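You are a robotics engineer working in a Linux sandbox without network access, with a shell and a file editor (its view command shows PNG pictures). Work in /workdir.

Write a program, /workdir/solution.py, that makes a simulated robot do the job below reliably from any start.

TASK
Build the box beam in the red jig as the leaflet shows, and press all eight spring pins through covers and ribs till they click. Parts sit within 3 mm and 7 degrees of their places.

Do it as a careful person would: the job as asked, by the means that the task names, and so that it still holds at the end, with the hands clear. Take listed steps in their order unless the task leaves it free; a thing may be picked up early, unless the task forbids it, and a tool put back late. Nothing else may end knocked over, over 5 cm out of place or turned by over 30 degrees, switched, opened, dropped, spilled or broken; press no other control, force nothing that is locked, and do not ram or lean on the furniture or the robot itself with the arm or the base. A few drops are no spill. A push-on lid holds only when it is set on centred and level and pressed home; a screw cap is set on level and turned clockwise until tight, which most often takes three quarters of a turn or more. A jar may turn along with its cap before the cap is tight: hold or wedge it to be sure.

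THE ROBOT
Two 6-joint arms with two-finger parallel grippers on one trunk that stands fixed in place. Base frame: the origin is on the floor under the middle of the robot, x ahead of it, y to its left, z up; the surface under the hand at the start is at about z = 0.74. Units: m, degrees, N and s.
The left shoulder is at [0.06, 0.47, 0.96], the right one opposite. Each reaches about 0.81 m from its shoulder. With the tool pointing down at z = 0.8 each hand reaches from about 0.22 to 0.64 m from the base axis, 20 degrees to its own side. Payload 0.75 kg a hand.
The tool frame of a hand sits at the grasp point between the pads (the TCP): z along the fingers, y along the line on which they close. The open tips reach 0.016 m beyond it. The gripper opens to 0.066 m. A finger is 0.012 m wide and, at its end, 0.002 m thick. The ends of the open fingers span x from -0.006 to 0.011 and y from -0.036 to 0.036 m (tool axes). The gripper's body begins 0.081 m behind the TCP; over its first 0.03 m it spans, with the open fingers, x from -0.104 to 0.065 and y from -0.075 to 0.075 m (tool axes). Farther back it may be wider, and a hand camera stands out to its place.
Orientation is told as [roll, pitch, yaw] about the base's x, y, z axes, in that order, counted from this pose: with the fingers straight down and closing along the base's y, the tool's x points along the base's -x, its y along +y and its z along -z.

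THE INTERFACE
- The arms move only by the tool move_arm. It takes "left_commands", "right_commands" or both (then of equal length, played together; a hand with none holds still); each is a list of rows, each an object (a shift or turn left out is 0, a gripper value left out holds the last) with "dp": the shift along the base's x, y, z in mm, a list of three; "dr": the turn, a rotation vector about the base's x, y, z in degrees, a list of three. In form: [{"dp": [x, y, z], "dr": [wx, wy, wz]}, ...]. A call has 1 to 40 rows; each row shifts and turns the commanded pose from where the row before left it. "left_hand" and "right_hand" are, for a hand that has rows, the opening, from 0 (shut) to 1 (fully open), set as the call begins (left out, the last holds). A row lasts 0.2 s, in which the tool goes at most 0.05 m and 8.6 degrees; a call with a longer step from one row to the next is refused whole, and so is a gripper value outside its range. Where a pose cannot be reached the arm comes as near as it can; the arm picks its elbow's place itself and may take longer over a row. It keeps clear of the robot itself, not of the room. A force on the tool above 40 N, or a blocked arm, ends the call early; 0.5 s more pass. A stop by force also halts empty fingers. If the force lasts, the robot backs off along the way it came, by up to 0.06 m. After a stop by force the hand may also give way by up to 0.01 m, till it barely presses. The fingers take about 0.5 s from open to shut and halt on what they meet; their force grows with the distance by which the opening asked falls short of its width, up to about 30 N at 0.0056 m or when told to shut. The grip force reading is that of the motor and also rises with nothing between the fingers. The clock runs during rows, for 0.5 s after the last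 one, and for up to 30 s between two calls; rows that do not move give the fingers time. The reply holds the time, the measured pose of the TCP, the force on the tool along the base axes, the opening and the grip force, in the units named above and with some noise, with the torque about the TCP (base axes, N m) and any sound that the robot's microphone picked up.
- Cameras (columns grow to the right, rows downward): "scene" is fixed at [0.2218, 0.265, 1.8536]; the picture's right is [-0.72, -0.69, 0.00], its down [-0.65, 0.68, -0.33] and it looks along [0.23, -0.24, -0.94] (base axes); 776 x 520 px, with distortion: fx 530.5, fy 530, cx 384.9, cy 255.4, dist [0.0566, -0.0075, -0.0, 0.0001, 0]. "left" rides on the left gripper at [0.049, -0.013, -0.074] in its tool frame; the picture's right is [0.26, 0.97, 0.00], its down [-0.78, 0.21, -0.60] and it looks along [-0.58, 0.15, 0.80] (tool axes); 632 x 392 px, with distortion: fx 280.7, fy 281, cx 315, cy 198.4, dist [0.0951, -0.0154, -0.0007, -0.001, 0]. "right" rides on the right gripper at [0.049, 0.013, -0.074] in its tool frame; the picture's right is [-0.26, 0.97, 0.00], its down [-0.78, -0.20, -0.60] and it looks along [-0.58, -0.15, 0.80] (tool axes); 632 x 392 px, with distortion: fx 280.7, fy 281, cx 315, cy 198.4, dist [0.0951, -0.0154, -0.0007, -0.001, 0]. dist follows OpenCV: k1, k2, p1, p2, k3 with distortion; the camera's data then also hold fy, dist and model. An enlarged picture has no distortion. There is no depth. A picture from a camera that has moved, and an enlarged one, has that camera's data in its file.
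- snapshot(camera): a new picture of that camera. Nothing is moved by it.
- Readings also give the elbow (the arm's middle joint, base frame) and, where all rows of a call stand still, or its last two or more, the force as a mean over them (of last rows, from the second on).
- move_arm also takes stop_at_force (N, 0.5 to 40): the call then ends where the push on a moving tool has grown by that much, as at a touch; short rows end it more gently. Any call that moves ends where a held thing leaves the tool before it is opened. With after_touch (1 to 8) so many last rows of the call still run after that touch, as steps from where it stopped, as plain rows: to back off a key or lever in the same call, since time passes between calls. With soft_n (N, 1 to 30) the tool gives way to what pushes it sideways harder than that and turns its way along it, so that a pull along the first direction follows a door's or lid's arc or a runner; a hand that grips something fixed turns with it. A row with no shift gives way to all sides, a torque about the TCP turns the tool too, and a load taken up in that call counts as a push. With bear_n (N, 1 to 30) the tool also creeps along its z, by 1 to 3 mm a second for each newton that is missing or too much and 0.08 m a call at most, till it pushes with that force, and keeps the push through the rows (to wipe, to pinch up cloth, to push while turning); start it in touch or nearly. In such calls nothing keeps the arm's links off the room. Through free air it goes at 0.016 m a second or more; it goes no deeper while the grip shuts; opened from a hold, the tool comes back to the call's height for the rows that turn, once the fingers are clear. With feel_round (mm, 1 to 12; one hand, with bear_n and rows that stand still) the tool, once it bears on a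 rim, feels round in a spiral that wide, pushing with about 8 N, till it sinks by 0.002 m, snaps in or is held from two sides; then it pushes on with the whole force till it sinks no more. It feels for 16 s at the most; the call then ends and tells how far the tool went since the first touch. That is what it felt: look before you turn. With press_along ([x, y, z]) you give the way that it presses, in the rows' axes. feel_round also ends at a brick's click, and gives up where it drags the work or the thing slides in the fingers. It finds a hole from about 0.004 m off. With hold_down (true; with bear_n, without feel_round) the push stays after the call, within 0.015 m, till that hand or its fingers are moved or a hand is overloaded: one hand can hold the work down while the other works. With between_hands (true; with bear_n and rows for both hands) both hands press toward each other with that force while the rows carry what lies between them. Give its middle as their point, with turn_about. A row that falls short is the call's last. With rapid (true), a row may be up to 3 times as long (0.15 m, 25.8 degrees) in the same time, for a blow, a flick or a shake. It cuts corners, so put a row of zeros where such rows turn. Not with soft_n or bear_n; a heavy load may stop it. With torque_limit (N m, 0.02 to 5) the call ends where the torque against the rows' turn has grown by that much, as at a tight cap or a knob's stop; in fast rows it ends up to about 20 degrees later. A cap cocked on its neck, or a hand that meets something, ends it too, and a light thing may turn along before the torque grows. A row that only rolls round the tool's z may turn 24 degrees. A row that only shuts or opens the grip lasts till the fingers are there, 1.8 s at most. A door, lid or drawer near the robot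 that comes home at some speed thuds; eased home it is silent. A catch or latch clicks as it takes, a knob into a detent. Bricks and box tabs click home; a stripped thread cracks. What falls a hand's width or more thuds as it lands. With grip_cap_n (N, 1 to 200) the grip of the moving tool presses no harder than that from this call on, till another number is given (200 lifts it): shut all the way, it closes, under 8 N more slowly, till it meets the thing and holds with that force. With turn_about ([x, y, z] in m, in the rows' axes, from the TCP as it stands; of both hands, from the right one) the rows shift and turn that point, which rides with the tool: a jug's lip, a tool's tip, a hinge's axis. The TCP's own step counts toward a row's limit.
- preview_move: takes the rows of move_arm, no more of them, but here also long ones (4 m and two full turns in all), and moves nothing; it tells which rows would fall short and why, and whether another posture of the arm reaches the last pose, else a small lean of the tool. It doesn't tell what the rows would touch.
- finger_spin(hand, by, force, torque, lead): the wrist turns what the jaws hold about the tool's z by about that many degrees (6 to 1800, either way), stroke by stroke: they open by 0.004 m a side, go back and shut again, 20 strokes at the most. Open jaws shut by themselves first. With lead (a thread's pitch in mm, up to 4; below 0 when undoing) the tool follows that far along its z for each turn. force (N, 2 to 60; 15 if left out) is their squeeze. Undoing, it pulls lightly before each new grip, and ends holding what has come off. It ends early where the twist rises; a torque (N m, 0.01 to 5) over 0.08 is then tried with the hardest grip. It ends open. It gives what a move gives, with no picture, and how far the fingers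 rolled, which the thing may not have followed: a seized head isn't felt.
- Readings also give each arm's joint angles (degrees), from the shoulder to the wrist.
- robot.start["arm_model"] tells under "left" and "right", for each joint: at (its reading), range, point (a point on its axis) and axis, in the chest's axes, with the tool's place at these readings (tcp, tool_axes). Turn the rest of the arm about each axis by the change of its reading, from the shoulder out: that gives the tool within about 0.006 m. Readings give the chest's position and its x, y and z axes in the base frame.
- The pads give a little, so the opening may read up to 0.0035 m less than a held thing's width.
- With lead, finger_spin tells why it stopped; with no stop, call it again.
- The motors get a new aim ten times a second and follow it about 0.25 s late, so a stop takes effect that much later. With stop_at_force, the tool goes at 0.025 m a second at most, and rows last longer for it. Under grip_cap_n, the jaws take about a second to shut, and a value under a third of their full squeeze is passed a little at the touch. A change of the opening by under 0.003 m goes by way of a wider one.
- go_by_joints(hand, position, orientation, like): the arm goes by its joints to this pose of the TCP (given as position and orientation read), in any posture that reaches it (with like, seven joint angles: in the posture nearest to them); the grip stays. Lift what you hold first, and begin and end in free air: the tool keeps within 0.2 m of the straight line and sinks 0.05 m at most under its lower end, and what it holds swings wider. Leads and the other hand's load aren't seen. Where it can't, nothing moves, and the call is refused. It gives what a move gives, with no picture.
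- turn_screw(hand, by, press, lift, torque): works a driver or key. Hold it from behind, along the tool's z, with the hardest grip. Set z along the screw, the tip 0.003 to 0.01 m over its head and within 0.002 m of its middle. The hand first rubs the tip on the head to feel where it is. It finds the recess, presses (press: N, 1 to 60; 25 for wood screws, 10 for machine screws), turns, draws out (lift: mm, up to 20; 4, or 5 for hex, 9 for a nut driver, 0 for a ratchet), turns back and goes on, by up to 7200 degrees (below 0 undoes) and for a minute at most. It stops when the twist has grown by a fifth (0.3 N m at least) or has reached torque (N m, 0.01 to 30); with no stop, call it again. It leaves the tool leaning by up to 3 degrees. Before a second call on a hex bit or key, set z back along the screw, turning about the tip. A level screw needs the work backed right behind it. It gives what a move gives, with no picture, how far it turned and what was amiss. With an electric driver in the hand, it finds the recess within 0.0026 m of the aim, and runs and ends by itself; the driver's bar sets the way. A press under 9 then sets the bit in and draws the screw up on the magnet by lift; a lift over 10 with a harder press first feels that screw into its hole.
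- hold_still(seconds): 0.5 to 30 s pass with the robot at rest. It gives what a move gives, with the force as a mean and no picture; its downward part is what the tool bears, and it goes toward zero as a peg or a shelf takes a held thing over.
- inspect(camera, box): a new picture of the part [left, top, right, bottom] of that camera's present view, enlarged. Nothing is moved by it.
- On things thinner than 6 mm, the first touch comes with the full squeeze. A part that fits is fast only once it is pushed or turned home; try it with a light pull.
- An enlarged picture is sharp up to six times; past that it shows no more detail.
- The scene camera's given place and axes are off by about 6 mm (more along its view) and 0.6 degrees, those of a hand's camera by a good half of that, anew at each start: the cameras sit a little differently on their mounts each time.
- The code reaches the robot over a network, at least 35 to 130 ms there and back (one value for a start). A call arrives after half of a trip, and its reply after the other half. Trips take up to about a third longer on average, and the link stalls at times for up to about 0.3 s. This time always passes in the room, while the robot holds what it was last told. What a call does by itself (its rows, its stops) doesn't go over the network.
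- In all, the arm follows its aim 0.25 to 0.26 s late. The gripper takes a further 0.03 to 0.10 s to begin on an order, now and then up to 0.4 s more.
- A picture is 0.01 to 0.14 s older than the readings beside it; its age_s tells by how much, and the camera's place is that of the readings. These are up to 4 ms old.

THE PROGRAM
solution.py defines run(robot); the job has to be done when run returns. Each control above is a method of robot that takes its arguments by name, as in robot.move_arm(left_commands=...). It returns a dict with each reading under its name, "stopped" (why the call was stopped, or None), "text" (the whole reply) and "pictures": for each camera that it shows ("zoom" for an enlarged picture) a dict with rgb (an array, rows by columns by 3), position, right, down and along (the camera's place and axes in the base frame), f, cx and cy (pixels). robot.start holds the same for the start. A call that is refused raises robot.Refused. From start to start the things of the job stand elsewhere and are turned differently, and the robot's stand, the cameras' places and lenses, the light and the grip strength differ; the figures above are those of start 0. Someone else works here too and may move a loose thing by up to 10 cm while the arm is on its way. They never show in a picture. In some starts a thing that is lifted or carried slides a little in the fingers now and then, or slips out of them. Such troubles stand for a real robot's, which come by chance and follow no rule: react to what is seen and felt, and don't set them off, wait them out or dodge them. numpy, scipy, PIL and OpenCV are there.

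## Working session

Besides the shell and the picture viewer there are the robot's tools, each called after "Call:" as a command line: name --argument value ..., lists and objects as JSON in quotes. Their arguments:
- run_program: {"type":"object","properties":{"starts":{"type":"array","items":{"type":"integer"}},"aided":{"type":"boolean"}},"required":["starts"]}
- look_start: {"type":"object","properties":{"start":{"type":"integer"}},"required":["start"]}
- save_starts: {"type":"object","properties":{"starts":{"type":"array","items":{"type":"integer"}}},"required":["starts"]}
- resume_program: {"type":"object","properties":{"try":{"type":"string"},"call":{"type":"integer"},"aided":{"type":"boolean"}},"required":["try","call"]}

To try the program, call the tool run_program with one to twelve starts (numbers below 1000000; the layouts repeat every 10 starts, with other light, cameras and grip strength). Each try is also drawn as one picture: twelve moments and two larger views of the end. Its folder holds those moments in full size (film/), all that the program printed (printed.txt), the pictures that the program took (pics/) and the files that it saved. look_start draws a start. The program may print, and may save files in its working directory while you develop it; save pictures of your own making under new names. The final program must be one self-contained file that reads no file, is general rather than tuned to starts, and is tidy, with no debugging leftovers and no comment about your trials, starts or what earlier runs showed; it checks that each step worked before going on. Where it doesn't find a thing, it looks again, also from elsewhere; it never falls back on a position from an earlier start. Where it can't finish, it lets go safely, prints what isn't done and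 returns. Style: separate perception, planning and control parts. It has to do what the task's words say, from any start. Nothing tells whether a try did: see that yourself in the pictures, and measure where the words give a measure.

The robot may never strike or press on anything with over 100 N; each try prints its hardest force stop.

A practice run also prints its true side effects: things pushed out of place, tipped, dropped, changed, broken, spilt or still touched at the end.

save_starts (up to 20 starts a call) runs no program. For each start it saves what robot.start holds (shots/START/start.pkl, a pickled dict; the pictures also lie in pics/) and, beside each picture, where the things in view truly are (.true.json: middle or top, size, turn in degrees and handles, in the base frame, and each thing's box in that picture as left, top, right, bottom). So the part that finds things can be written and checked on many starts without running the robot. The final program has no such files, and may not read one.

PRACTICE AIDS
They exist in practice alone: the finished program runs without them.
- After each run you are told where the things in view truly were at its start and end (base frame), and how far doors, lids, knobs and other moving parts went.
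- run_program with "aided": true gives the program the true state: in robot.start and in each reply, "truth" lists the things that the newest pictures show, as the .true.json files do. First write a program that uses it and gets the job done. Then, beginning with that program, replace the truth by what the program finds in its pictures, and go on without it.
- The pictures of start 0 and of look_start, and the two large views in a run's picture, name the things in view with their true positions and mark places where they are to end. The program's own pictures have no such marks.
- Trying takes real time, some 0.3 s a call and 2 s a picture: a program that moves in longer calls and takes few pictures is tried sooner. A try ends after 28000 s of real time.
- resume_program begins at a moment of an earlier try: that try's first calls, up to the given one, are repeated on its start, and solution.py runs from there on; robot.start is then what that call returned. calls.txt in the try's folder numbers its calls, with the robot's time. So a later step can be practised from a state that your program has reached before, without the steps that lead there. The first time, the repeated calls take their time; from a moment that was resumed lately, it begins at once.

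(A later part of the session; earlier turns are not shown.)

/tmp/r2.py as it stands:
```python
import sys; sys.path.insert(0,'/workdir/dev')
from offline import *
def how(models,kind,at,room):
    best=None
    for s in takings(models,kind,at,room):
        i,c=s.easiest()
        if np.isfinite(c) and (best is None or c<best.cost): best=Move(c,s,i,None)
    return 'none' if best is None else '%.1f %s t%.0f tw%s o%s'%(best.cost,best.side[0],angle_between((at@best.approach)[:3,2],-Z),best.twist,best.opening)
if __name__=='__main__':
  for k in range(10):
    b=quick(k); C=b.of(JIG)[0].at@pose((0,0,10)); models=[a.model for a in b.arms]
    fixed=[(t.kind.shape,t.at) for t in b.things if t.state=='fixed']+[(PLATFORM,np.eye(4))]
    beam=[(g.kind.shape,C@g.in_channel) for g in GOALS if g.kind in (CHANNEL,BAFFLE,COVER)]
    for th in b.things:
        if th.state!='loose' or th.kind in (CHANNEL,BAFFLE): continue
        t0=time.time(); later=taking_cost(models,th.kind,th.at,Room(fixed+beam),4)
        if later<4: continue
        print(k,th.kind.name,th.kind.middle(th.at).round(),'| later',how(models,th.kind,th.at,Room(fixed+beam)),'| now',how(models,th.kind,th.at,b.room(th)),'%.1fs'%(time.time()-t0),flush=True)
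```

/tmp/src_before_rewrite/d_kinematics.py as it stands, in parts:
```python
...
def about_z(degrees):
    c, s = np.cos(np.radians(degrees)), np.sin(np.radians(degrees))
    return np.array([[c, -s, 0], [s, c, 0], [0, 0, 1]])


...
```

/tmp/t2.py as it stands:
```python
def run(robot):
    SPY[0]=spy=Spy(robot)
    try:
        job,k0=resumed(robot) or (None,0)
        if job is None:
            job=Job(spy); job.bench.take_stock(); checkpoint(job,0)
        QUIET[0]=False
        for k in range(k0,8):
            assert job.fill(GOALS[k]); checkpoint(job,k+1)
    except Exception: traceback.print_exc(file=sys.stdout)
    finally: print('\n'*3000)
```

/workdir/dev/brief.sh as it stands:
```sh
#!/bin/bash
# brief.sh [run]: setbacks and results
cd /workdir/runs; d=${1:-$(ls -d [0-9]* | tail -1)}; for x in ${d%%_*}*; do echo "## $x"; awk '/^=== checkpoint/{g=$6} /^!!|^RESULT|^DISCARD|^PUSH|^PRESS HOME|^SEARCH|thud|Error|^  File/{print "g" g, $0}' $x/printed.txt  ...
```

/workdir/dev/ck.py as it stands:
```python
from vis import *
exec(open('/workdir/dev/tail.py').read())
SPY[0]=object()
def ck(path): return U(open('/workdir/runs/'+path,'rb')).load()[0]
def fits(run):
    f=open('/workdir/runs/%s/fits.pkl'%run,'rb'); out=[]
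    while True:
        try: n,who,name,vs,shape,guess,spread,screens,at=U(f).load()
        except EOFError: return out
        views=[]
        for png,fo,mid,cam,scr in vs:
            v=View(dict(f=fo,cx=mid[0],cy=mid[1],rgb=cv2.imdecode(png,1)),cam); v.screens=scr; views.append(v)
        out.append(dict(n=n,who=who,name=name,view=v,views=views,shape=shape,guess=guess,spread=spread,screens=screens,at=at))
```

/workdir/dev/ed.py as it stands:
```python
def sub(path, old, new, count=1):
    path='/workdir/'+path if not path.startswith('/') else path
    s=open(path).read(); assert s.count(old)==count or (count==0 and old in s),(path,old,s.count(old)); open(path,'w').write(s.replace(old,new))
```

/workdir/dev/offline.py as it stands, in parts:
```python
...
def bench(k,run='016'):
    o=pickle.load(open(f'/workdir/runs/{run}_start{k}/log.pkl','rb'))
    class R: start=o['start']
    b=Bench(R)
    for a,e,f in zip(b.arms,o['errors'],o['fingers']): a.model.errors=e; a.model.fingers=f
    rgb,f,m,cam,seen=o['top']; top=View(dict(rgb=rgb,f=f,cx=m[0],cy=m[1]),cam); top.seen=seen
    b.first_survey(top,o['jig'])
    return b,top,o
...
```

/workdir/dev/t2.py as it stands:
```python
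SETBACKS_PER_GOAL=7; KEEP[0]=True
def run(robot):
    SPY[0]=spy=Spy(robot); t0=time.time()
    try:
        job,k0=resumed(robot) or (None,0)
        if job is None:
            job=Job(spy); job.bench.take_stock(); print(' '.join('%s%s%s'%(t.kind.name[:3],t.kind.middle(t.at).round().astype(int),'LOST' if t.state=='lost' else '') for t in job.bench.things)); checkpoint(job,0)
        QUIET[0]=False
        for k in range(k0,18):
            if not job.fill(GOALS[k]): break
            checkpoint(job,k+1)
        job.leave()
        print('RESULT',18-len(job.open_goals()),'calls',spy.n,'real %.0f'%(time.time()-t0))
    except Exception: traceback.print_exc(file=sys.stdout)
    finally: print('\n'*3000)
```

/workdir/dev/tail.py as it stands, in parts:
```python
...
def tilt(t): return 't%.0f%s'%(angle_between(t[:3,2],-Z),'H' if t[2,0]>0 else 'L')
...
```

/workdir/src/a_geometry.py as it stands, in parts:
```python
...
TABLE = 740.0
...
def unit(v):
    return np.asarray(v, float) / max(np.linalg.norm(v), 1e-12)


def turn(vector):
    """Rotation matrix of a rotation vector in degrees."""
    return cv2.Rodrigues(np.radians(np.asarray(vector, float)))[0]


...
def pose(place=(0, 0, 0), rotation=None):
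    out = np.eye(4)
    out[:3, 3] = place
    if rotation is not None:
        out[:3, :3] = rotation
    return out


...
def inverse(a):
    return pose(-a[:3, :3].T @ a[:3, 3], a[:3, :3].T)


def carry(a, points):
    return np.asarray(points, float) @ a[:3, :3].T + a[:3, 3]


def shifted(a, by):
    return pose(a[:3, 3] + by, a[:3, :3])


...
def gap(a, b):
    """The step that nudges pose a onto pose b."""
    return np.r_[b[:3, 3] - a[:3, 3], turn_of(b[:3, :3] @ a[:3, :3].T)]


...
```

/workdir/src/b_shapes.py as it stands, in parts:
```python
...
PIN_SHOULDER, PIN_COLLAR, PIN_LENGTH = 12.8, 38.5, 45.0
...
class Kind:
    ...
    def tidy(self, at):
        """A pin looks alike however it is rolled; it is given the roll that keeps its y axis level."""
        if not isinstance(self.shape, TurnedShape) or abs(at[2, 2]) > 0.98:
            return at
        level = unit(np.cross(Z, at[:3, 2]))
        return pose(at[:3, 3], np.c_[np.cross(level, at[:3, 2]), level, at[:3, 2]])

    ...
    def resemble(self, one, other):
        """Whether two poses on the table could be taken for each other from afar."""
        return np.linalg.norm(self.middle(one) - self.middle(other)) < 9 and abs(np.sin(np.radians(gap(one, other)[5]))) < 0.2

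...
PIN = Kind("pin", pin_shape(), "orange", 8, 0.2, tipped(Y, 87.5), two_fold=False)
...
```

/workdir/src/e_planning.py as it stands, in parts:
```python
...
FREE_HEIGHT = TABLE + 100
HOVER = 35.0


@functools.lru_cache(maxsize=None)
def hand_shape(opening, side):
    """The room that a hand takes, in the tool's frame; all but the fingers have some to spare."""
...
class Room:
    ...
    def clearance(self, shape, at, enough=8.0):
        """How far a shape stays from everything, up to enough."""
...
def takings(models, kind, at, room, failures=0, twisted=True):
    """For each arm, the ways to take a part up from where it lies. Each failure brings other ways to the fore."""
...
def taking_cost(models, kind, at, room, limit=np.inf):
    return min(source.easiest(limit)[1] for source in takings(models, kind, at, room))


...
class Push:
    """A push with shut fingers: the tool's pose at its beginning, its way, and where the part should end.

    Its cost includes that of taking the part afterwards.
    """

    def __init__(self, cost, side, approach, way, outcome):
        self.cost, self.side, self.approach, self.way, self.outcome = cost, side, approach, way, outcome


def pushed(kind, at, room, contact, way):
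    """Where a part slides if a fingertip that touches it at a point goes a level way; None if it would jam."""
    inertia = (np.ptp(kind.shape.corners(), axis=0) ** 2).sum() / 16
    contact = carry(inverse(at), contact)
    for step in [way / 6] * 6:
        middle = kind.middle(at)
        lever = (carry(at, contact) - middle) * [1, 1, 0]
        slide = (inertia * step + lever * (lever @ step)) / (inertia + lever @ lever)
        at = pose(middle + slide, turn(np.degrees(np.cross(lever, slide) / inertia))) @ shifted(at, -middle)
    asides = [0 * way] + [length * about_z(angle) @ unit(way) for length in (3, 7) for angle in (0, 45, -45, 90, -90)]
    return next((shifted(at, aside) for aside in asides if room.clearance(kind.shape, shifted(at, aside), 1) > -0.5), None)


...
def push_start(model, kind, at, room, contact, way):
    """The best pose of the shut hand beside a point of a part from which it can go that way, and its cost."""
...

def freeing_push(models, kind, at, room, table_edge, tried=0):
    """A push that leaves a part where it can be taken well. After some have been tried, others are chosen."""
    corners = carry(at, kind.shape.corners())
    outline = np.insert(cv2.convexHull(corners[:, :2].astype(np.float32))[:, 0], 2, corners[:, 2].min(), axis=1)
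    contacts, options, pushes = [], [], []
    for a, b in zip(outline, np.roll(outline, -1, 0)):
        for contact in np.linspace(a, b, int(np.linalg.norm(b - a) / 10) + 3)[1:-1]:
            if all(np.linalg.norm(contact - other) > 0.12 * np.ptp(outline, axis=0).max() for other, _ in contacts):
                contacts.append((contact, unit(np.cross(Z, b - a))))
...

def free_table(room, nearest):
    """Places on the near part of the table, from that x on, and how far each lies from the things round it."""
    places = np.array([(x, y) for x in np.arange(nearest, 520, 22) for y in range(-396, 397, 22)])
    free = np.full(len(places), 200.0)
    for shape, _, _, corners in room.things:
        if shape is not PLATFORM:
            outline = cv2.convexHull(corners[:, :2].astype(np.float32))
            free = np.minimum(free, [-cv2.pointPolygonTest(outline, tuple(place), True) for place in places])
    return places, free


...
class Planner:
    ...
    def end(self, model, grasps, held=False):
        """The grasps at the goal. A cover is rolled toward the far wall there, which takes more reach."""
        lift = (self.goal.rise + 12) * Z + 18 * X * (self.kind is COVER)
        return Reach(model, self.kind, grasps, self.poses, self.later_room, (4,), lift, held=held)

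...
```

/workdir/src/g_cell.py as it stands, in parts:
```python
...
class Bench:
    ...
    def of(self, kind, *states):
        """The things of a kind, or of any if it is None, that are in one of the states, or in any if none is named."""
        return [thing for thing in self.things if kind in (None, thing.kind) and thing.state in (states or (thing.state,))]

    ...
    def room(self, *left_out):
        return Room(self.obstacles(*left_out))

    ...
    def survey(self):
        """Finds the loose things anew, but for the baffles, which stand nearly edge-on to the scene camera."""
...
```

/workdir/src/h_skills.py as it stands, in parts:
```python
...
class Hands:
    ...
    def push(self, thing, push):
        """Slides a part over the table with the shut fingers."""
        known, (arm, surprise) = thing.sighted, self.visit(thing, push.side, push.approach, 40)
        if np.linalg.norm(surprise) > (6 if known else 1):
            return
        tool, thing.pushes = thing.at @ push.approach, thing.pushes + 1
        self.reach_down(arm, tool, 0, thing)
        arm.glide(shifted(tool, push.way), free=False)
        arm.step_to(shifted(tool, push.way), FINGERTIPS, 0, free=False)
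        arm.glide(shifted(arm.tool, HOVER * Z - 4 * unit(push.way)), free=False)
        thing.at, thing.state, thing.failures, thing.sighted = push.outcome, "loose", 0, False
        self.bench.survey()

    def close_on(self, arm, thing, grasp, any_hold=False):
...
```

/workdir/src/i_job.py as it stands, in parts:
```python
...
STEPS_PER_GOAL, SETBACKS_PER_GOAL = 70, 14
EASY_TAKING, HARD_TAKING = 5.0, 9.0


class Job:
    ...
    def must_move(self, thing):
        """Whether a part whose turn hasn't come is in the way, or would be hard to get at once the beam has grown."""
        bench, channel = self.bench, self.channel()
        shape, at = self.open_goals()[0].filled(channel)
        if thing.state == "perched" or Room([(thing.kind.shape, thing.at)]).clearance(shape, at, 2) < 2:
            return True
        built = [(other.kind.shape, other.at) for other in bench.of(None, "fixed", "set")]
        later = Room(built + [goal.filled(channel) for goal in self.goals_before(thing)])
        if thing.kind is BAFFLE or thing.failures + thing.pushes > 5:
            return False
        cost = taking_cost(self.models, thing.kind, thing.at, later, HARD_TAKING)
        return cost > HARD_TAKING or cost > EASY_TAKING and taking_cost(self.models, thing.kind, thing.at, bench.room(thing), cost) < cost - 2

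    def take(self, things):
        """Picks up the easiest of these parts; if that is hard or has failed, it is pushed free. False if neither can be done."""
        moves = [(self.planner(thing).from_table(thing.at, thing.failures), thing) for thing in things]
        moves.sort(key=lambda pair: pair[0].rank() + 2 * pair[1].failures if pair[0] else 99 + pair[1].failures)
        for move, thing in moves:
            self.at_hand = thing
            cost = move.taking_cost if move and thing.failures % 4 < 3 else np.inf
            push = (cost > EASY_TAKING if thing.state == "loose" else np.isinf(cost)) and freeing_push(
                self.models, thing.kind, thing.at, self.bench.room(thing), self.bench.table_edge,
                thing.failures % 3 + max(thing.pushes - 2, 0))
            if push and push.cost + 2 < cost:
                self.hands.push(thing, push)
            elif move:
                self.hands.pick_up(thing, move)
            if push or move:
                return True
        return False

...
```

```bash
cd /workdir && cp -r src /tmp/src_041 && cat dev/ed.py && python3 - <<'E'
import sys; sys.path.insert(0,'dev')
from ed import sub
P='src/e_planning.py'
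sub(P,'''    """Where a part slides if a fingertip that touches it at a point goes a level way; None if it would jam."""
    inertia = (np.ptp(kind.shape.corners(), axis=0) ** 2).sum() / 16
    contact = carry(inverse(at), contact)
    for step in [way / 6] * 6:
        middle = kind.middle(at)
        lever = (carry(at, contact) - middle) * [1, 1, 0]
        slide = (inertia * step + lever * (lever @ step)) / (inertia + lever @ lever)
        at = pose(middle + slide, turn(np.degrees(np.cross(lever, slide) / inertia))) @ shifted(at, -middle)
''','''    """Where a part goes if a fingertip that touches it at a point goes a level way; None if it would jam.

    A pin doesn't swing round the fingertip as the others do: it rolls on, in a wide arc round its thinner end.
    """
    inertia = (np.ptp(kind.shape.corners(), axis=0) ** 2).sum() / 16
    contact = carry(inverse(at), contact)
    for step in [way / 6] * 6:
        middle = kind.middle(at)
        lever = (carry(at, contact) - middle) * [1, 1, 0]
        slide = step if kind is PIN else (inertia * step + lever * (lever @ step)) / (inertia + lever @ lever)
        spin = np.cross(at[:3, 2], slide) * Z / 220 if kind is PIN else np.cross(lever, slide) / inertia
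        at = pose(middle + slide, turn(np.degrees(spin))) @ shifted(at, -middle)
''')
s=open(P).read(); a=s.index('def freeing_push'); b=s.index('def free_table')
s=s[:a]+'''def pushing_points(kind, at):
    """Points round a part's foot, each with a direction in which it can be pushed there."""
    corners, points = carry(at, kind.shape.corners()), []
    if kind is PIN:
        along, middle = unit(at[:3, 2] * [1, 1, 0]), np.r_[kind.middle(at)[:2], corners[:, 2].min()]
        return ([(middle + 2 * along - 6 * across, across) for across in (np.cross(Z, along), np.cross(along, Z))]
                + [(middle - PIN_LENGTH / 2 * end, about_z(swing) @ end) for end in (along, -along) for swing in (0, 22, -22)])
    outline = np.insert(cv2.convexHull(corners[:, :2].astype(np.float32))[:, 0], 2, corners[:, 2].min(), axis=1)
    for a, b in zip(outline, np.roll(outline, -1, 0)):
        for point in np.linspace(a, b, int(np.linalg.norm(b - a) / 10) + 3)[1:-1]:
            if all(np.linalg.norm(point - other) > 0.12 * np.ptp(outline, axis=0).max() for other, _ in points):
                points.append((point, unit(np.cross(Z, b - a))))
    return [(point, about_z(swing) @ inward) for point, inward in points for swing in (0, 25, -25)]


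def push_options(models, kind, at, room, table_edge):
    """For each point and direction the push of the best length, as (point, way, outcome); the most promising first."""
    options = []
    for contact, direction in pushing_points(kind, at):
        outcomes = []
        for length in (12, 22, 35, 55):
            outcome = pushed(kind, at, room, contact, length * direction)
            if outcome is None or abs(gap(at, outcome)[5]) > 65 or kind.middle(outcome)[0] < table_edge + 40:
                break
            sources = takings(models, kind, outcome, room, twisted=False)
            ease = min(min((source.cost + source.own).min() for source in sources), HOPELESS)
            outcomes.append((ease - room.clearance(kind.shape, outcome, 20) / 4 + length / 30, length, outcome))
        options += [(score, contact, length * direction, outcome) for score, length, outcome in sorted(outcomes)[:1]]
    return [option[1:] for option in sorted(options, key=lambda option: option[0])]


def freeing_push(models, kind, at, room, table_edge, tried=0, further=1):
    """A push after which, or after further ones, a part can be taken well. After some have been tried, others are chosen."""
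    pushes, tall = [], np.ptp(carry(at, kind.shape.corners())[:, 2]) > 10
    for contact, way, outcome in push_options(models, kind, at, room, table_edge):
        for model, height in itertools.product(models, (1.5, 5, 8)[:1 + 2 * tall]):
            cost, start = push_start(model, kind, at, room, contact + height * Z, way)
            if start is not None:
                ends = (pushed(kind, at, room, contact, share * way) for share in (0.75, 1.2))
                taking = np.mean([HOPELESS if end is None else min(taking_cost(models, kind, end, room, HOPELESS), HOPELESS) for end in ends])
                pushes.append(Push(cost + height / 10, taking, model.side, inverse(at) @ start, way + 4 * unit(way), outcome))
                break
        if len(pushes) >= 8 + tried or sum(push.cost() < 3 for push in pushes) > tried:
            break
    pushes.sort(key=Push.cost)
    for push in pushes[:4] if pushes and further and pushes[0].cost() > 8 else []:
        following = freeing_push(models, kind, push.outcome, room, table_edge, 0, further - 1)
        push.afterwards = min(push.afterwards, following.cost() + 1 if following else np.inf)
    return sorted(pushes, key=Push.cost)[tried % len(pushes)] if pushes else None


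'''+s[b:]
open(P,'w').write(s)
sub(P,'''    Its cost includes that of taking the part afterwards.
    """

    def __init__(self, cost, side, approach, way, outcome):
        self.cost, self.side, self.approach, self.way, self.outcome = cost, side, approach, way, outcome
''','''    It has a cost of its own, and that of getting hold of the part afterwards.
    """

    def __init__(self, own, afterwards, side, approach, way, outcome):
        self.own, self.afterwards = own, afterwards
        self.side, self.approach, self.way, self.outcome = side, approach, way, outcome

    def cost(self):
        return self.own + self.afterwards
''')
sub(P,"HOVER = 35.0\n","HOVER = 35.0\nEASY_TAKING, HARD_TAKING, HOPELESS = 5.0, 9.0, 16.0\n")
sub('src/i_job.py',"EASY_TAKING, HARD_TAKING = 5.0, 9.0\n","")
sub('src/i_job.py',"push.cost + 2 < cost","push.cost() + 2 < cost")
E
cat > /tmp/u2.py <<'E'
import sys; sys.path.insert(0,'/workdir/dev')
from ck import *
job=ck('041_start50/ck_71.pkl'); b=job.bench
F=[f for f in fits('041_start50') if f['n'] in (73,96,120,143,148,153) and f['name']=='PIN']
def d(at): return '%s yaw %.0f'%(PIN.middle(at)[:2].round(),np.degrees(np.arctan2(at[1,2],at[0,2])))
seen=set()
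for f in F:
    if f['n'] in seen: continue
    seen.add(f['n']); at=PIN.tidy(f['at'])
    t=min(b.of(PIN),key=lambda t:np.linalg.norm(t.at[:3,3]-at[:3,3])); room=b.room(t)
    for k in range(4):
        c=taking_cost(job.models,PIN,at,room)
        if c<EASY_TAKING: print('    ',d(at),'take %.1f'%c); break
        t0=time.time(); p=freeing_push(job.models,PIN,at,room,b.table_edge,0)
        print(f['n'] if not k else '    ',d(at),'take %.1f'%c,'push',p and ('%.1f+%.1f'%(p.own,p.afterwards),p.side,tilt(at@p.approach),'h%.1f'%(carry(at@p.approach,hand_shape(0,p.side).corners())[:,2].min()-TABLE),p.way.round()),'%.1fs'%(time.time()-t0))
        if not p or not p.cost()+2<c: break
        at=p.outcome
E
python3 /tmp/u2.py
```

```text
def sub(path, old, new, count=1):
    path='/workdir/'+path if not path.startswith('/') else path
    s=open(path).read(); assert s.count(old)==count or (count==0 and old in s),(path,old,s.count(old)); open(path,'w').write(s.replace(old,new))
73 [637.  47.] yaw -137 take 13.1 push ('2.7+2.8', 'left', 't43H', 'h7.8', array([25., 54.,  0.])) 1.6s
     [659.  97.] yaw -143 take 2.5
96 [646.  37.] yaw -134 take inf push ('1.7+4.3', 'left', 't49L', 'h4.8', array([10., 24.,  0.])) 1.0s
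     [654.  57.] yaw -136 take 4.2
120 [656.  43.] yaw -136 take inf push ('2.7+14.2', 'left', 't49L', 'h1.3', array([ 7., 15.,  0.])) 5.1s
     [661.  54.] yaw -138 take 13.8 push ('1.5+11.6', 'left', 't49L', 'h1.3', array([ 7., 14.,  0.])) 5.1s
143 [663.  36.] yaw -134 take inf push None 1.1s
     [ 639. -226.] yaw 69 take 2.7
153 [ 639. -225.] yaw 66 take inf push ('0.7+0.9', 'right', 't22H', 'h0.4', array([ -1., -39.,   0.])) 1.3s
     [ 638. -260.] yaw 62 take 1.3
```

```bash
cd /workdir && python3 - <<'E'
import sys; sys.path.insert(0,'dev')
from ed import sub
sub('src/h_skills.py','''        thing.at, thing.state, thing.failures, thing.sighted = push.outcome, "loose", 0, False
        self.bench.survey()
''','''        before, thing.at, thing.state, thing.sighted = thing.at, push.outcome, "loose", False
        self.bench.survey()
        thing.failures = thing.failures + 1 if thing.kind.resemble(before, thing.at) else 0
''')
sub('src/i_job.py','max(thing.pushes - 2, 0)','max(thing.pushes - 3, 0)')
sub('src/i_job.py','thing.failures + thing.pushes > 5','thing.failures + thing.pushes > 9')
E
cat /tmp/r3.py | head -40; cat /tmp/q.py | head -50
```

```text
import sys; sys.path.insert(0,'/workdir/dev'); sys.path.insert(0,'/tmp')
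from r2 import *
for k in map(int,sys.argv[1:]):
    b=quick(k); C=b.of(JIG)[0].at@pose((0,0,10)); models=[a.model for a in b.arms]
    fixed=[(t.kind.shape,t.at) for t in b.things if t.state=='fixed']+[(PLATFORM,np.eye(4))]
    for th in b.things:
        if th.state!='loose' or th.kind is not PIN: continue
        room=Room(fixed)
        if taking_cost(models,th.kind,th.at,room,6)<5: continue
        at=th.at; s='%d %s %s'%(k,th.kind.middle(at).round(),how(models,PIN,at,room))
        for _ in range(3):
            t0=time.time(); p=freeing_push(models,th.kind,at,room,b.table_edge)
            if p is None: s+=' | push None %.1fs'%(time.time()-t0); break
            s+=' | push c%.1f'%p.cost+' %s t%.0f h%.0f way %s move %s turn %.0f %.1fs -> %s'%(p.side,angle_between((at@p.approach)[:3,2],-Z),carry(at@p.approach,hand_shape(0,'left').corners())[:,2].min()-740,p.way[:2].round(),(th.kind.middle(p.outcome)-th.kind.middle(at))[:2].round(),gap(at,p.outcome)[5],time.time()-t0,how(models,PIN,p.outcome,room))
            at=p.outcome
            if taking_cost(models,PIN,at,room,6)<5: break
        print(s,flush=True)
import sys; sys.path.insert(0,'/workdir/dev')
from offline import *
def desc(m,at,ap=True):
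    t=at@(m.approach if ap else m.grasp.tool)
    return '%s t%.0f%s o%s w%.0f sk%s'%(m.side[0],angle_between(t[:3,2],-Z),'H' if t[2,0]>0 else 'L',m.opening,m.grasp.width,m.twist)
class FakeHands:
    def __init__(s,b): s.b=b
    def pick_up(s,th,m):
        print(' | %s(%.0f,%.0f) %.1f %s'%(th.kind.name[:3],*th.kind.middle(th.at)[:2],m.cost,desc(m,th.at)),end='')
        a=s.b.arms[m.side=='right']; a.load=th; th.state='held'; th.grasp=m.grasp; th.in_hand=inverse(m.grasp.tool)
    def push(s,th,p): print(' | PUSH',th.kind.middle(th.at)[:2].round(),p.way.round(),end=''); th.at=p.outcome
    def set_down(s,a,d): th=a.load; a.load=None; th.at=d; th.state='loose'; print(' -> (%.0f,%.0f)'%tuple(th.kind.middle(d)[:2]),end='')
    def hand_over(s,a,m):
        th=a.load; a.load=None; s.b.other(a).load=th; th.grasp=m.taker.grasp; th.in_hand=inverse(th.grasp.tool); print(' -> hand',end='')
    def build_in(s,a,g,d):
        th=a.load; a.load=None; th.at=d; th.state='set'; t=d@inverse(th.in_hand); print(' -> goal t%.0f%s z%.0f'%(angle_between(t[:3,2],-Z),'H' if t[2,0]>0 else 'L',th.grasp.point[2]),end='')
    def discard(s,a): raise SystemExit('discard')
for k in map(int,sys.argv[1:]):
    b=quick(k); j=Job.__new__(Job); j.bench=b; j.hands=FakeHands(b); j.models=[a.model for a in b.arms]; j.at_hand=None
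    b.things=[t for t in b.things if t.state!='lost']
    print('layout',k,'jig',j.channel()[:3,3])
    for g in GOALS:
        t0=time.time()
        for _ in range(12):
            try: j.advance()
            except Setback as e: print(' !!',e,end=''); break
            if g not in j.open_goals(): break
        print(' %.0fs'%(time.time()-t0))
        if g in j.open_goals(): break
```

```bash
cd /workdir && nproc && sed -i 's/%p.cost+/%p.cost()+/' /tmp/r3.py && (for ks in "0 1 2" "3 4 5" "6 7" "8 9"; do python3 /tmp/r3.py $ks > /tmp/r3_${ks// /}.txt 2>&1 & done; wait; cat /tmp/r3_012.txt /tmp/r3_345.txt /tmp/r3_67.txt /tmp/r3_89.txt | cut -c1-330)
```

```text
2
0 [ 639. -222.  746.] none | push c1.0 right t22 h1 way [ -2. -59.] move [ -2. -55.] turn -6 1.8s -> 0.0 r t28 tw[0 0] o32
0 [636.  48. 747.] 13.1 l t37 tw[-12  36] o30 | push c5.4 left t43 h8 way [24. 54.] move [23. 50.] turn -6 2.0s -> 2.4 l t47 tw[0 0] o65.0
1 [ 526. -186.  746.] 12.5 r t36 tw[ 12 -36] o32 | push c2.3 right t0 h1 way [38.  8.] move [34.  7.] turn -4 2.7s -> 1.6 r t25 tw[0 0] o65.0
2 [ 583. -354.  746.] none | push c1.1 right t0 h1 way [  5. -59.] move [  5. -55.] turn -6 2.0s -> 0.9 r t40 tw[0 0] o19
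6 [623.  50. 746.] 10.3 l t44 tw[  0 -36] o24 | push c5.2 left t43 h5 way [13. 37.] move [11. 33.] turn 0 5.1s -> 2.7 l t37 tw[0 0] o65.0
7 [ 789. -427.  746.] 9.9 r t55 tw[48  0] o38 | push c11.0 right t43 h0 way [  2. -16.] move [  2. -12.] turn -1 8.4s -> 10.0 r t55 tw[48  0] o38 | push c11.2 right t43 h0 way [  2. -16.] move [  1. -12.] turn -1 8.1s -> 10.2 r t55 tw[48  0] o38 | push c11.4 right t43 h0 way [  2. -16.] move [  1. -12.] turn -1 5.6s -> 10.3 r t5
8 [643. -52. 747.] 7.9 r t46 tw[ 24 -14] o30 | push c8.1 right t49 h8 way [ -7. -14.] move [ -5. -11.] turn 3 15.5s -> 5.9 r t39 tw[36  0] o38 | push c6.4 right t43 h5 way [-11. -24.] move [ -2. -23.] turn 6 3.1s -> 4.2 r t39 tw[24  0] o30
8 [ 645. -298.  746.] 5.5 r t22 tw[0 0] o19 | push c4.4 right t22 h8 way [20. 17.] move [17. 14.] turn -6 4.3s -> 1.9 r t25 tw[0 0] o57.0
9 [493. -46. 747.] 6.8 r t36 tw[ 0 36] o32 | push c2.7 left t37 h5 way [-27. -52.] move [-25. -49.] turn -5 0.9s -> 0.0 r t12 tw[0 0] o32
```

```bash
cd /workdir && cat dev/build.py && python3 dev/build.py dev/tail.py dev/t2.py
```

```text
import sys,glob
parts=sorted(glob.glob('/workdir/src/*.py'))
s=''.join(open(p).read() for p in parts)
for tail in sys.argv[1:]: s+='\n\n'+open(tail).read()
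open('/workdir/solution.py','w').write(s)
compile(s,'solution.py','exec'); print(len(s.splitlines()),'lines')
2848 lines
```

Call:
run_program --starts '[60,61,62,66]'

```text
start 60: the program ran to its end; ended at 1973 s after 878 calls; force stops 0; side effects: none; picture: runs/042_start60/film.png
truly, at the start (base frame, m): notched channel middle [0.418, 0.064, 0.763], turned -90.0 degrees; flanged rib middle [0.489, 0.151, 0.759], turned -4.0 degrees; flanged rib middle [0.442, 0.263, 0.759], turned -121.0 degrees; flanged rib middle [0.501, 0.557, 0.759], turned -164.0 degrees; flanged rib middle [0.336, 0.299, 0.759], turned 74.0 degrees; baffle plate middle [0.595, 0.43, 0.779], turned -90.0 degrees; baffle plate middle [0.595, 0.39, 0.779], turned -90.0 degrees; baffle plate middle [0.595, 0.35, 0.779], turned -90.0 degrees; hat cover middle [0.352, -0.183, 0.748], turned -13.0 degrees; hat cover middle [0.468, -0.162, 0.748], turned -97.0 degrees; spring pin middle [0.413, -0.269, 0.746], turned -16.0 degrees; spring pin middle [0.327, 0.208, 0.746], turned 57.0 degrees; spring pin middle [0.601, -0.31, 0.746], turned 121.0 degrees; spring pin middle [0.369, -0.1, 0.746], turned -81.0 degrees; spring pin middle [0.478, -0.28, 0.746], turned -67.0 degrees; spring pin middle [0.474, 0.043, 0.746], turned 170.0 degrees
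truly, at the end (base frame, m): notched channel middle [0.555, 0.11, 0.773], turned -90.0 degrees; flanged rib middle [0.554, 0.077, 0.771], turned -90.0 degrees; flanged rib middle [0.555, 0.143, 0.771], turned 90.0 degrees; flanged rib middle [0.555, 0.205, 0.771], turned -90.0 degrees; baffle plate middle [0.555, -0.018, 0.785], turned 90.0 degrees; baffle plate middle [0.555, 0.11, 0.785], turned -90.0 degrees; baffle plate middle [0.556, 0.238, 0.785], turned -90.0 degrees; hat cover middle [0.555, 0.174, 0.798], turned 90.0 degrees; hat cover middle [0.554, 0.046, 0.798], turned -90.0 degrees; spring pin middle [0.538, 0.204, 0.803], turned 89.0 degrees; spring pin middle [0.571, 0.204, 0.803], turned 89.0 degrees; spring pin middle [0.538, 0.016, 0.803], turned 79.0 degrees; spring pin middle [0.539, 0.144, 0.803], turned 97.0 degrees; spring pin middle [0.571, 0.076, 0.803], turned 139.0 degrees; spring pin middle [0.571, 0.016, 0.803], turned -43.0 degrees; spring pin middle [0.538, 0.076, 0.803], turned 142.0 degrees

start 61: the program ran to its end; ended at 1951 s after 886 calls; force stops 0; side effects: none; picture: runs/042_start61/film.png
truly, at the start (base frame, m): notched channel middle [0.409, 0.086, 0.763], turned 93.0 degrees; flanged rib middle [0.609, 0.102, 0.759], turned -9.0 degrees; flanged rib middle [0.663, 0.263, 0.759], turned -86.0 degrees; flanged rib middle [0.638, 0.185, 0.759], turned -18.0 degrees; flanged rib middle [0.389, 0.315, 0.759], turned -66.0 degrees; baffle plate middle [0.545, 0.33, 0.779], turned -90.0 degrees; baffle plate middle [0.545, 0.29, 0.779], turned -90.0 degrees; baffle plate middle [0.545, 0.25, 0.779], turned -90.0 degrees; hat cover middle [0.674, -0.314, 0.748], turned 42.0 degrees;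 hat cover middle [0.626, -0.079, 0.748], turned 102.0 degrees; spring pin middle [0.398, -0.255, 0.746], turned -31.0 degrees; spring pin middle [0.325, -0.301, 0.746], turned 120.0 degrees; spring pin middle [0.523, -0.183, 0.746], turned -101.0 degrees; spring pin middle [0.277, -0.172, 0.746], turned 118.0 degrees; spring pin middle [0.321, -0.018, 0.746], turned 91.0 degrees; spring pin middle [0.436, -0.108, 0.746], turned 10.0 degrees
truly, at the end (base frame, m): notched channel middle [0.505, 0.01, 0.773], turned 90.0 degrees; flanged rib middle [0.505, -0.023, 0.771], turned -91.0 degrees; flanged rib middle [0.505, -0.085, 0.771], turned 90.0 degrees; baffle plate middle [0.506, -0.118, 0.785], turned 90.0 degrees; baffle plate middle [0.505, 0.01, 0.785], turned -90.0 degrees; baffle plate middle [0.505, 0.138, 0.785], turned -90.0 degrees; hat cover middle [0.505, 0.074, 0.798], turned -90.0 degrees; hat cover middle [0.505, -0.054, 0.798], turned -90.0 degrees; spring pin middle [0.522, -0.024, 0.802], turned 83.0 degrees; spring pin middle [0.489, 0.044, 0.803], turned 67.0 degrees; spring pin middle [0.521, 0.104, 0.802], turned 124.0 degrees; spring pin middle [0.522, 0.044, 0.803], turned 85.0 degrees; spring pin middle [0.488, -0.084, 0.803], turned 75.0 degrees; spring pin middle [0.489, -0.024, 0.803], turned 146.0 degrees; spring pin middle [0.488, 0.104, 0.802], turned 136.0 degrees; spring pin middle [0.521, -0.084, 0.803], turned 95.0 degrees

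start 62: the program ran to its end; ended at 1962 s after 902 calls; force stops 0; side effects: none; picture: runs/042_start62/film.png
truly, at the start (base frame, m): notched channel middle [0.361, 0.056, 0.763], turned -92.0 degrees; flanged rib middle [0.353, 0.348, 0.759], turned 74.0 degrees; flanged rib middle [0.272, 0.064, 0.759], turned -168.0 degrees; flanged rib middle [0.282, 0.24, 0.759], turned -38.0 degrees; flanged rib middle [0.409, 0.283, 0.759], turned 154.0 degrees; baffle plate middle [0.545, 0.28, 0.779], turned -90.0 degrees; baffle plate middle [0.545, 0.24, 0.779], turned -90.0 degrees; baffle plate middle [0.545, 0.2, 0.779], turned -90.0 degrees; hat cover middle [0.331, -0.393, 0.748], turned 42.0 degrees; hat cover middle [0.443, -0.352, 0.748], turned -96.0 degrees; spring pin middle [0.581, -0.224, 0.746], turned -110.0 degrees; spring pin middle [0.688, -0.272, 0.746], turned -158.0 degrees; spring pin middle [0.583, -0.359, 0.746], turned 164.0 degrees; spring pin middle [0.39, -0.145, 0.746], turned -93.0 degrees; spring pin middle [0.603, -0.076, 0.746], turned -159.0 degrees; spring pin middle [0.354, -0.239, 0.746], turned -173.0 degrees
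truly, at the end (base frame, m): notched channel middle [0.505, -0.04, 0.773], turned -90.0 degrees; flanged rib middle [0.505, -0.073, 0.771], turned -90.0 degrees; flanged rib middle [0.506, -0.135, 0.771], turned 90.0 degrees; flanged rib middle [0.505, -0.007, 0.771], turned 90.0 degrees; baffle plate middle [0.505, -0.168, 0.785], turned 90.0 degrees; baffle plate middle [0.505, -0.04, 0.785], turned -90.0 degrees; baffle plate middle [0.506, 0.088, 0.785], turned -90.0 degrees; hat cover middle [0.506, -0.104, 0.798], turned -90.0 degrees; hat cover middle [0.505, 0.024, 0.798], turned 90.0 degrees; spring pin middle [0.489, -0.134, 0.802], turned 69.0 degrees; spring pin middle [0.522, -0.074, 0.803], turned 86.0 degrees; spring pin middle [0.522, -0.134, 0.803], turned 94.0 degrees; spring pin middle [0.488, 0.054, 0.803], turned 120.0 degrees; spring pin middle [0.489, -0.074, 0.803], turned 128.0 degrees; spring pin middle [0.521, 0.054, 0.803], turned 108.0 degrees; spring pin middle [0.489, -0.006, 0.803], turned 177.0 degrees

start 66: the program ran to its end; ended at 1917 s after 869 calls; force stops 0; side effects: none; picture: runs/042_start66/film.png
truly, at the start (base frame, m): notched channel middle [0.421, 0.097, 0.763], turned -91.0 degrees; flanged rib middle [0.328, 0.014, 0.759], turned -114.0 degrees; flanged rib middle [0.715, 0.336, 0.759], turned 87.0 degrees; flanged rib middle [0.454, 0.294, 0.759], turned 56.0 degrees; flanged rib middle [0.35, 0.309, 0.759], turned -123.0 degrees; baffle plate middle [0.595, 0.43, 0.779], turned -90.0 degrees; baffle plate middle [0.595, 0.39, 0.779], turned -90.0 degrees; baffle plate middle [0.595, 0.35, 0.779], turned -90.0 degrees; hat cover middle [0.362, -0.21, 0.748], turned 16.0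 degrees; hat cover middle [0.484, -0.269, 0.748], turned -75.0 degrees; spring pin middle [0.628, 0.052, 0.746], turned 158.0 degrees; spring pin middle [0.685, -0.289, 0.746], turned 38.0 degrees; spring pin middle [0.291, -0.113, 0.746], turned -73.0 degrees; spring pin middle [0.461, -0.149, 0.746], turned 20.0 degrees; spring pin middle [0.49, 0.089, 0.746], turned -167.0 degrees; spring pin middle [0.493, -0.092, 0.746], turned 72.0 degrees
truly, at the end (base frame, m): notched channel middle [0.555, 0.11, 0.773], turned -90.0 degrees; flanged rib middle [0.555, 0.077, 0.771], turned -90.0 degrees; flanged rib middle [0.554, 0.205, 0.771], turned -90.0 degrees; flanged rib middle [0.555, 0.143, 0.771], turned 91.0 degrees; baffle plate middle [0.556, -0.018, 0.785], turned 90.0 degrees; baffle plate middle [0.555, 0.11, 0.785], turned -90.0 degrees; baffle plate middle [0.554, 0.238, 0.785], turned -90.0 degrees; hat cover middle [0.555, 0.046, 0.798], turned -90.0 degrees; hat cover middle [0.554, 0.174, 0.798], turned 90.0 degrees; spring pin middle [0.571, 0.204, 0.803], turned 104.0 degrees; spring pin middle [0.538, 0.016, 0.803], turned 96.0 degrees; spring pin middle [0.572, 0.077, 0.803], turned 4.0 degrees; spring pin middle [0.571, 0.144, 0.802], turned 121.0 degrees; spring pin middle [0.538, 0.076, 0.803], turned 79.0 degrees; spring pin middle [0.572, 0.016, 0.803], turned 78.0 degrees; spring pin middle [0.538, 0.204, 0.803], turned 120.0 degrees
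```

```bash
cd /workdir && dev/brief.sh 042
```

```text
## 042_start60
g0) PUSH pin [639. -224. 747.] by right t22H way [-3. -39. 0.]
g0) PUSH pin [639. -224. 746.] by right t22H way [-2. -39. 0.]
g0) PUSH pin [636. 47. 747.] by left t43H way [24. 54. 0.]
g0) PUSH pin [637. 47. 746.] by left t43H way [26. 53. 0.]
g2) !! [178] the rib has slid in the fingers
g9) !! [476] the cover has slid in the fingers
g10) !! [553] the pin isn't home
g10) PRESS HOME [0.3 0.2 3.5 -0.5 0.0 -83.8]
g18) RESULT 18 calls 878 real 2020
## 042_start61
g0) PUSH pin [526. -186. 746.] by right t0H way [38. 8. 0.]
g0) PUSH pin [520. -185. 746.] by right t0H way [38. 9. 0.]
g1) !! [120] the left arm's move ended early: stopped in row 10 (left hand): the held thing left the tool
g2) !! [183] the fingers shut to 55 mm on the rib
g3) !! [224] the fingers don't get down beside the rib, 7 mm short
g13) !! [670] the pin isn't home
g13) PRESS HOME [0.5 0.5 4.1 -1.1 0.6 -84.1]
g15) !! [783] the pin isn't home
g15) PRESS HOME [0.2 -0.1 3.8 -0.1 0.6 -83.9]
g16) !! [828] the pin has slid in the fingers
g18) RESULT 18 calls 886 real 2099
## 042_start62
g0) !! [47] the pin is not where it was
g0) PUSH pin [583. -352. 746.] by right t0L way [-5. -15. 0.]
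g0) PUSH pin [585. -353. 746.] by right t0H way [-5. -15. 0.]
g0) PUSH pin [584. -362. 746.] by right t0L way [11. -58. 0.]
g0) PUSH pin [587. -363. 746.] by right t0L way [11. -58. 0.]
g6) !! [335] the baffle is held up, 15 mm short
g6) !! [358] the baffle is held up, 14 mm short
g6) !! [381] the baffle is held up, 14 mm short
g11) !! [556] the fingers shut to 20 mm on the pin
g11) !! [589] the pin has slid in the fingers
g17) !! [819] the pin is not where it was
g17) !! [830] the pin is not where it was
g17) SEARCH ['pin']
g18) RESULT 18 calls 902 real 2171
## 042_start66
g0) PUSH pin [624. 50. 746.] by left t37H way [16. 36. 0.]
g1) !! [137] the rib is held up, 13 mm short
g15) !! [741] the pin has slid in the fingers
g18) RESULT 18 calls 869 real 2036
```

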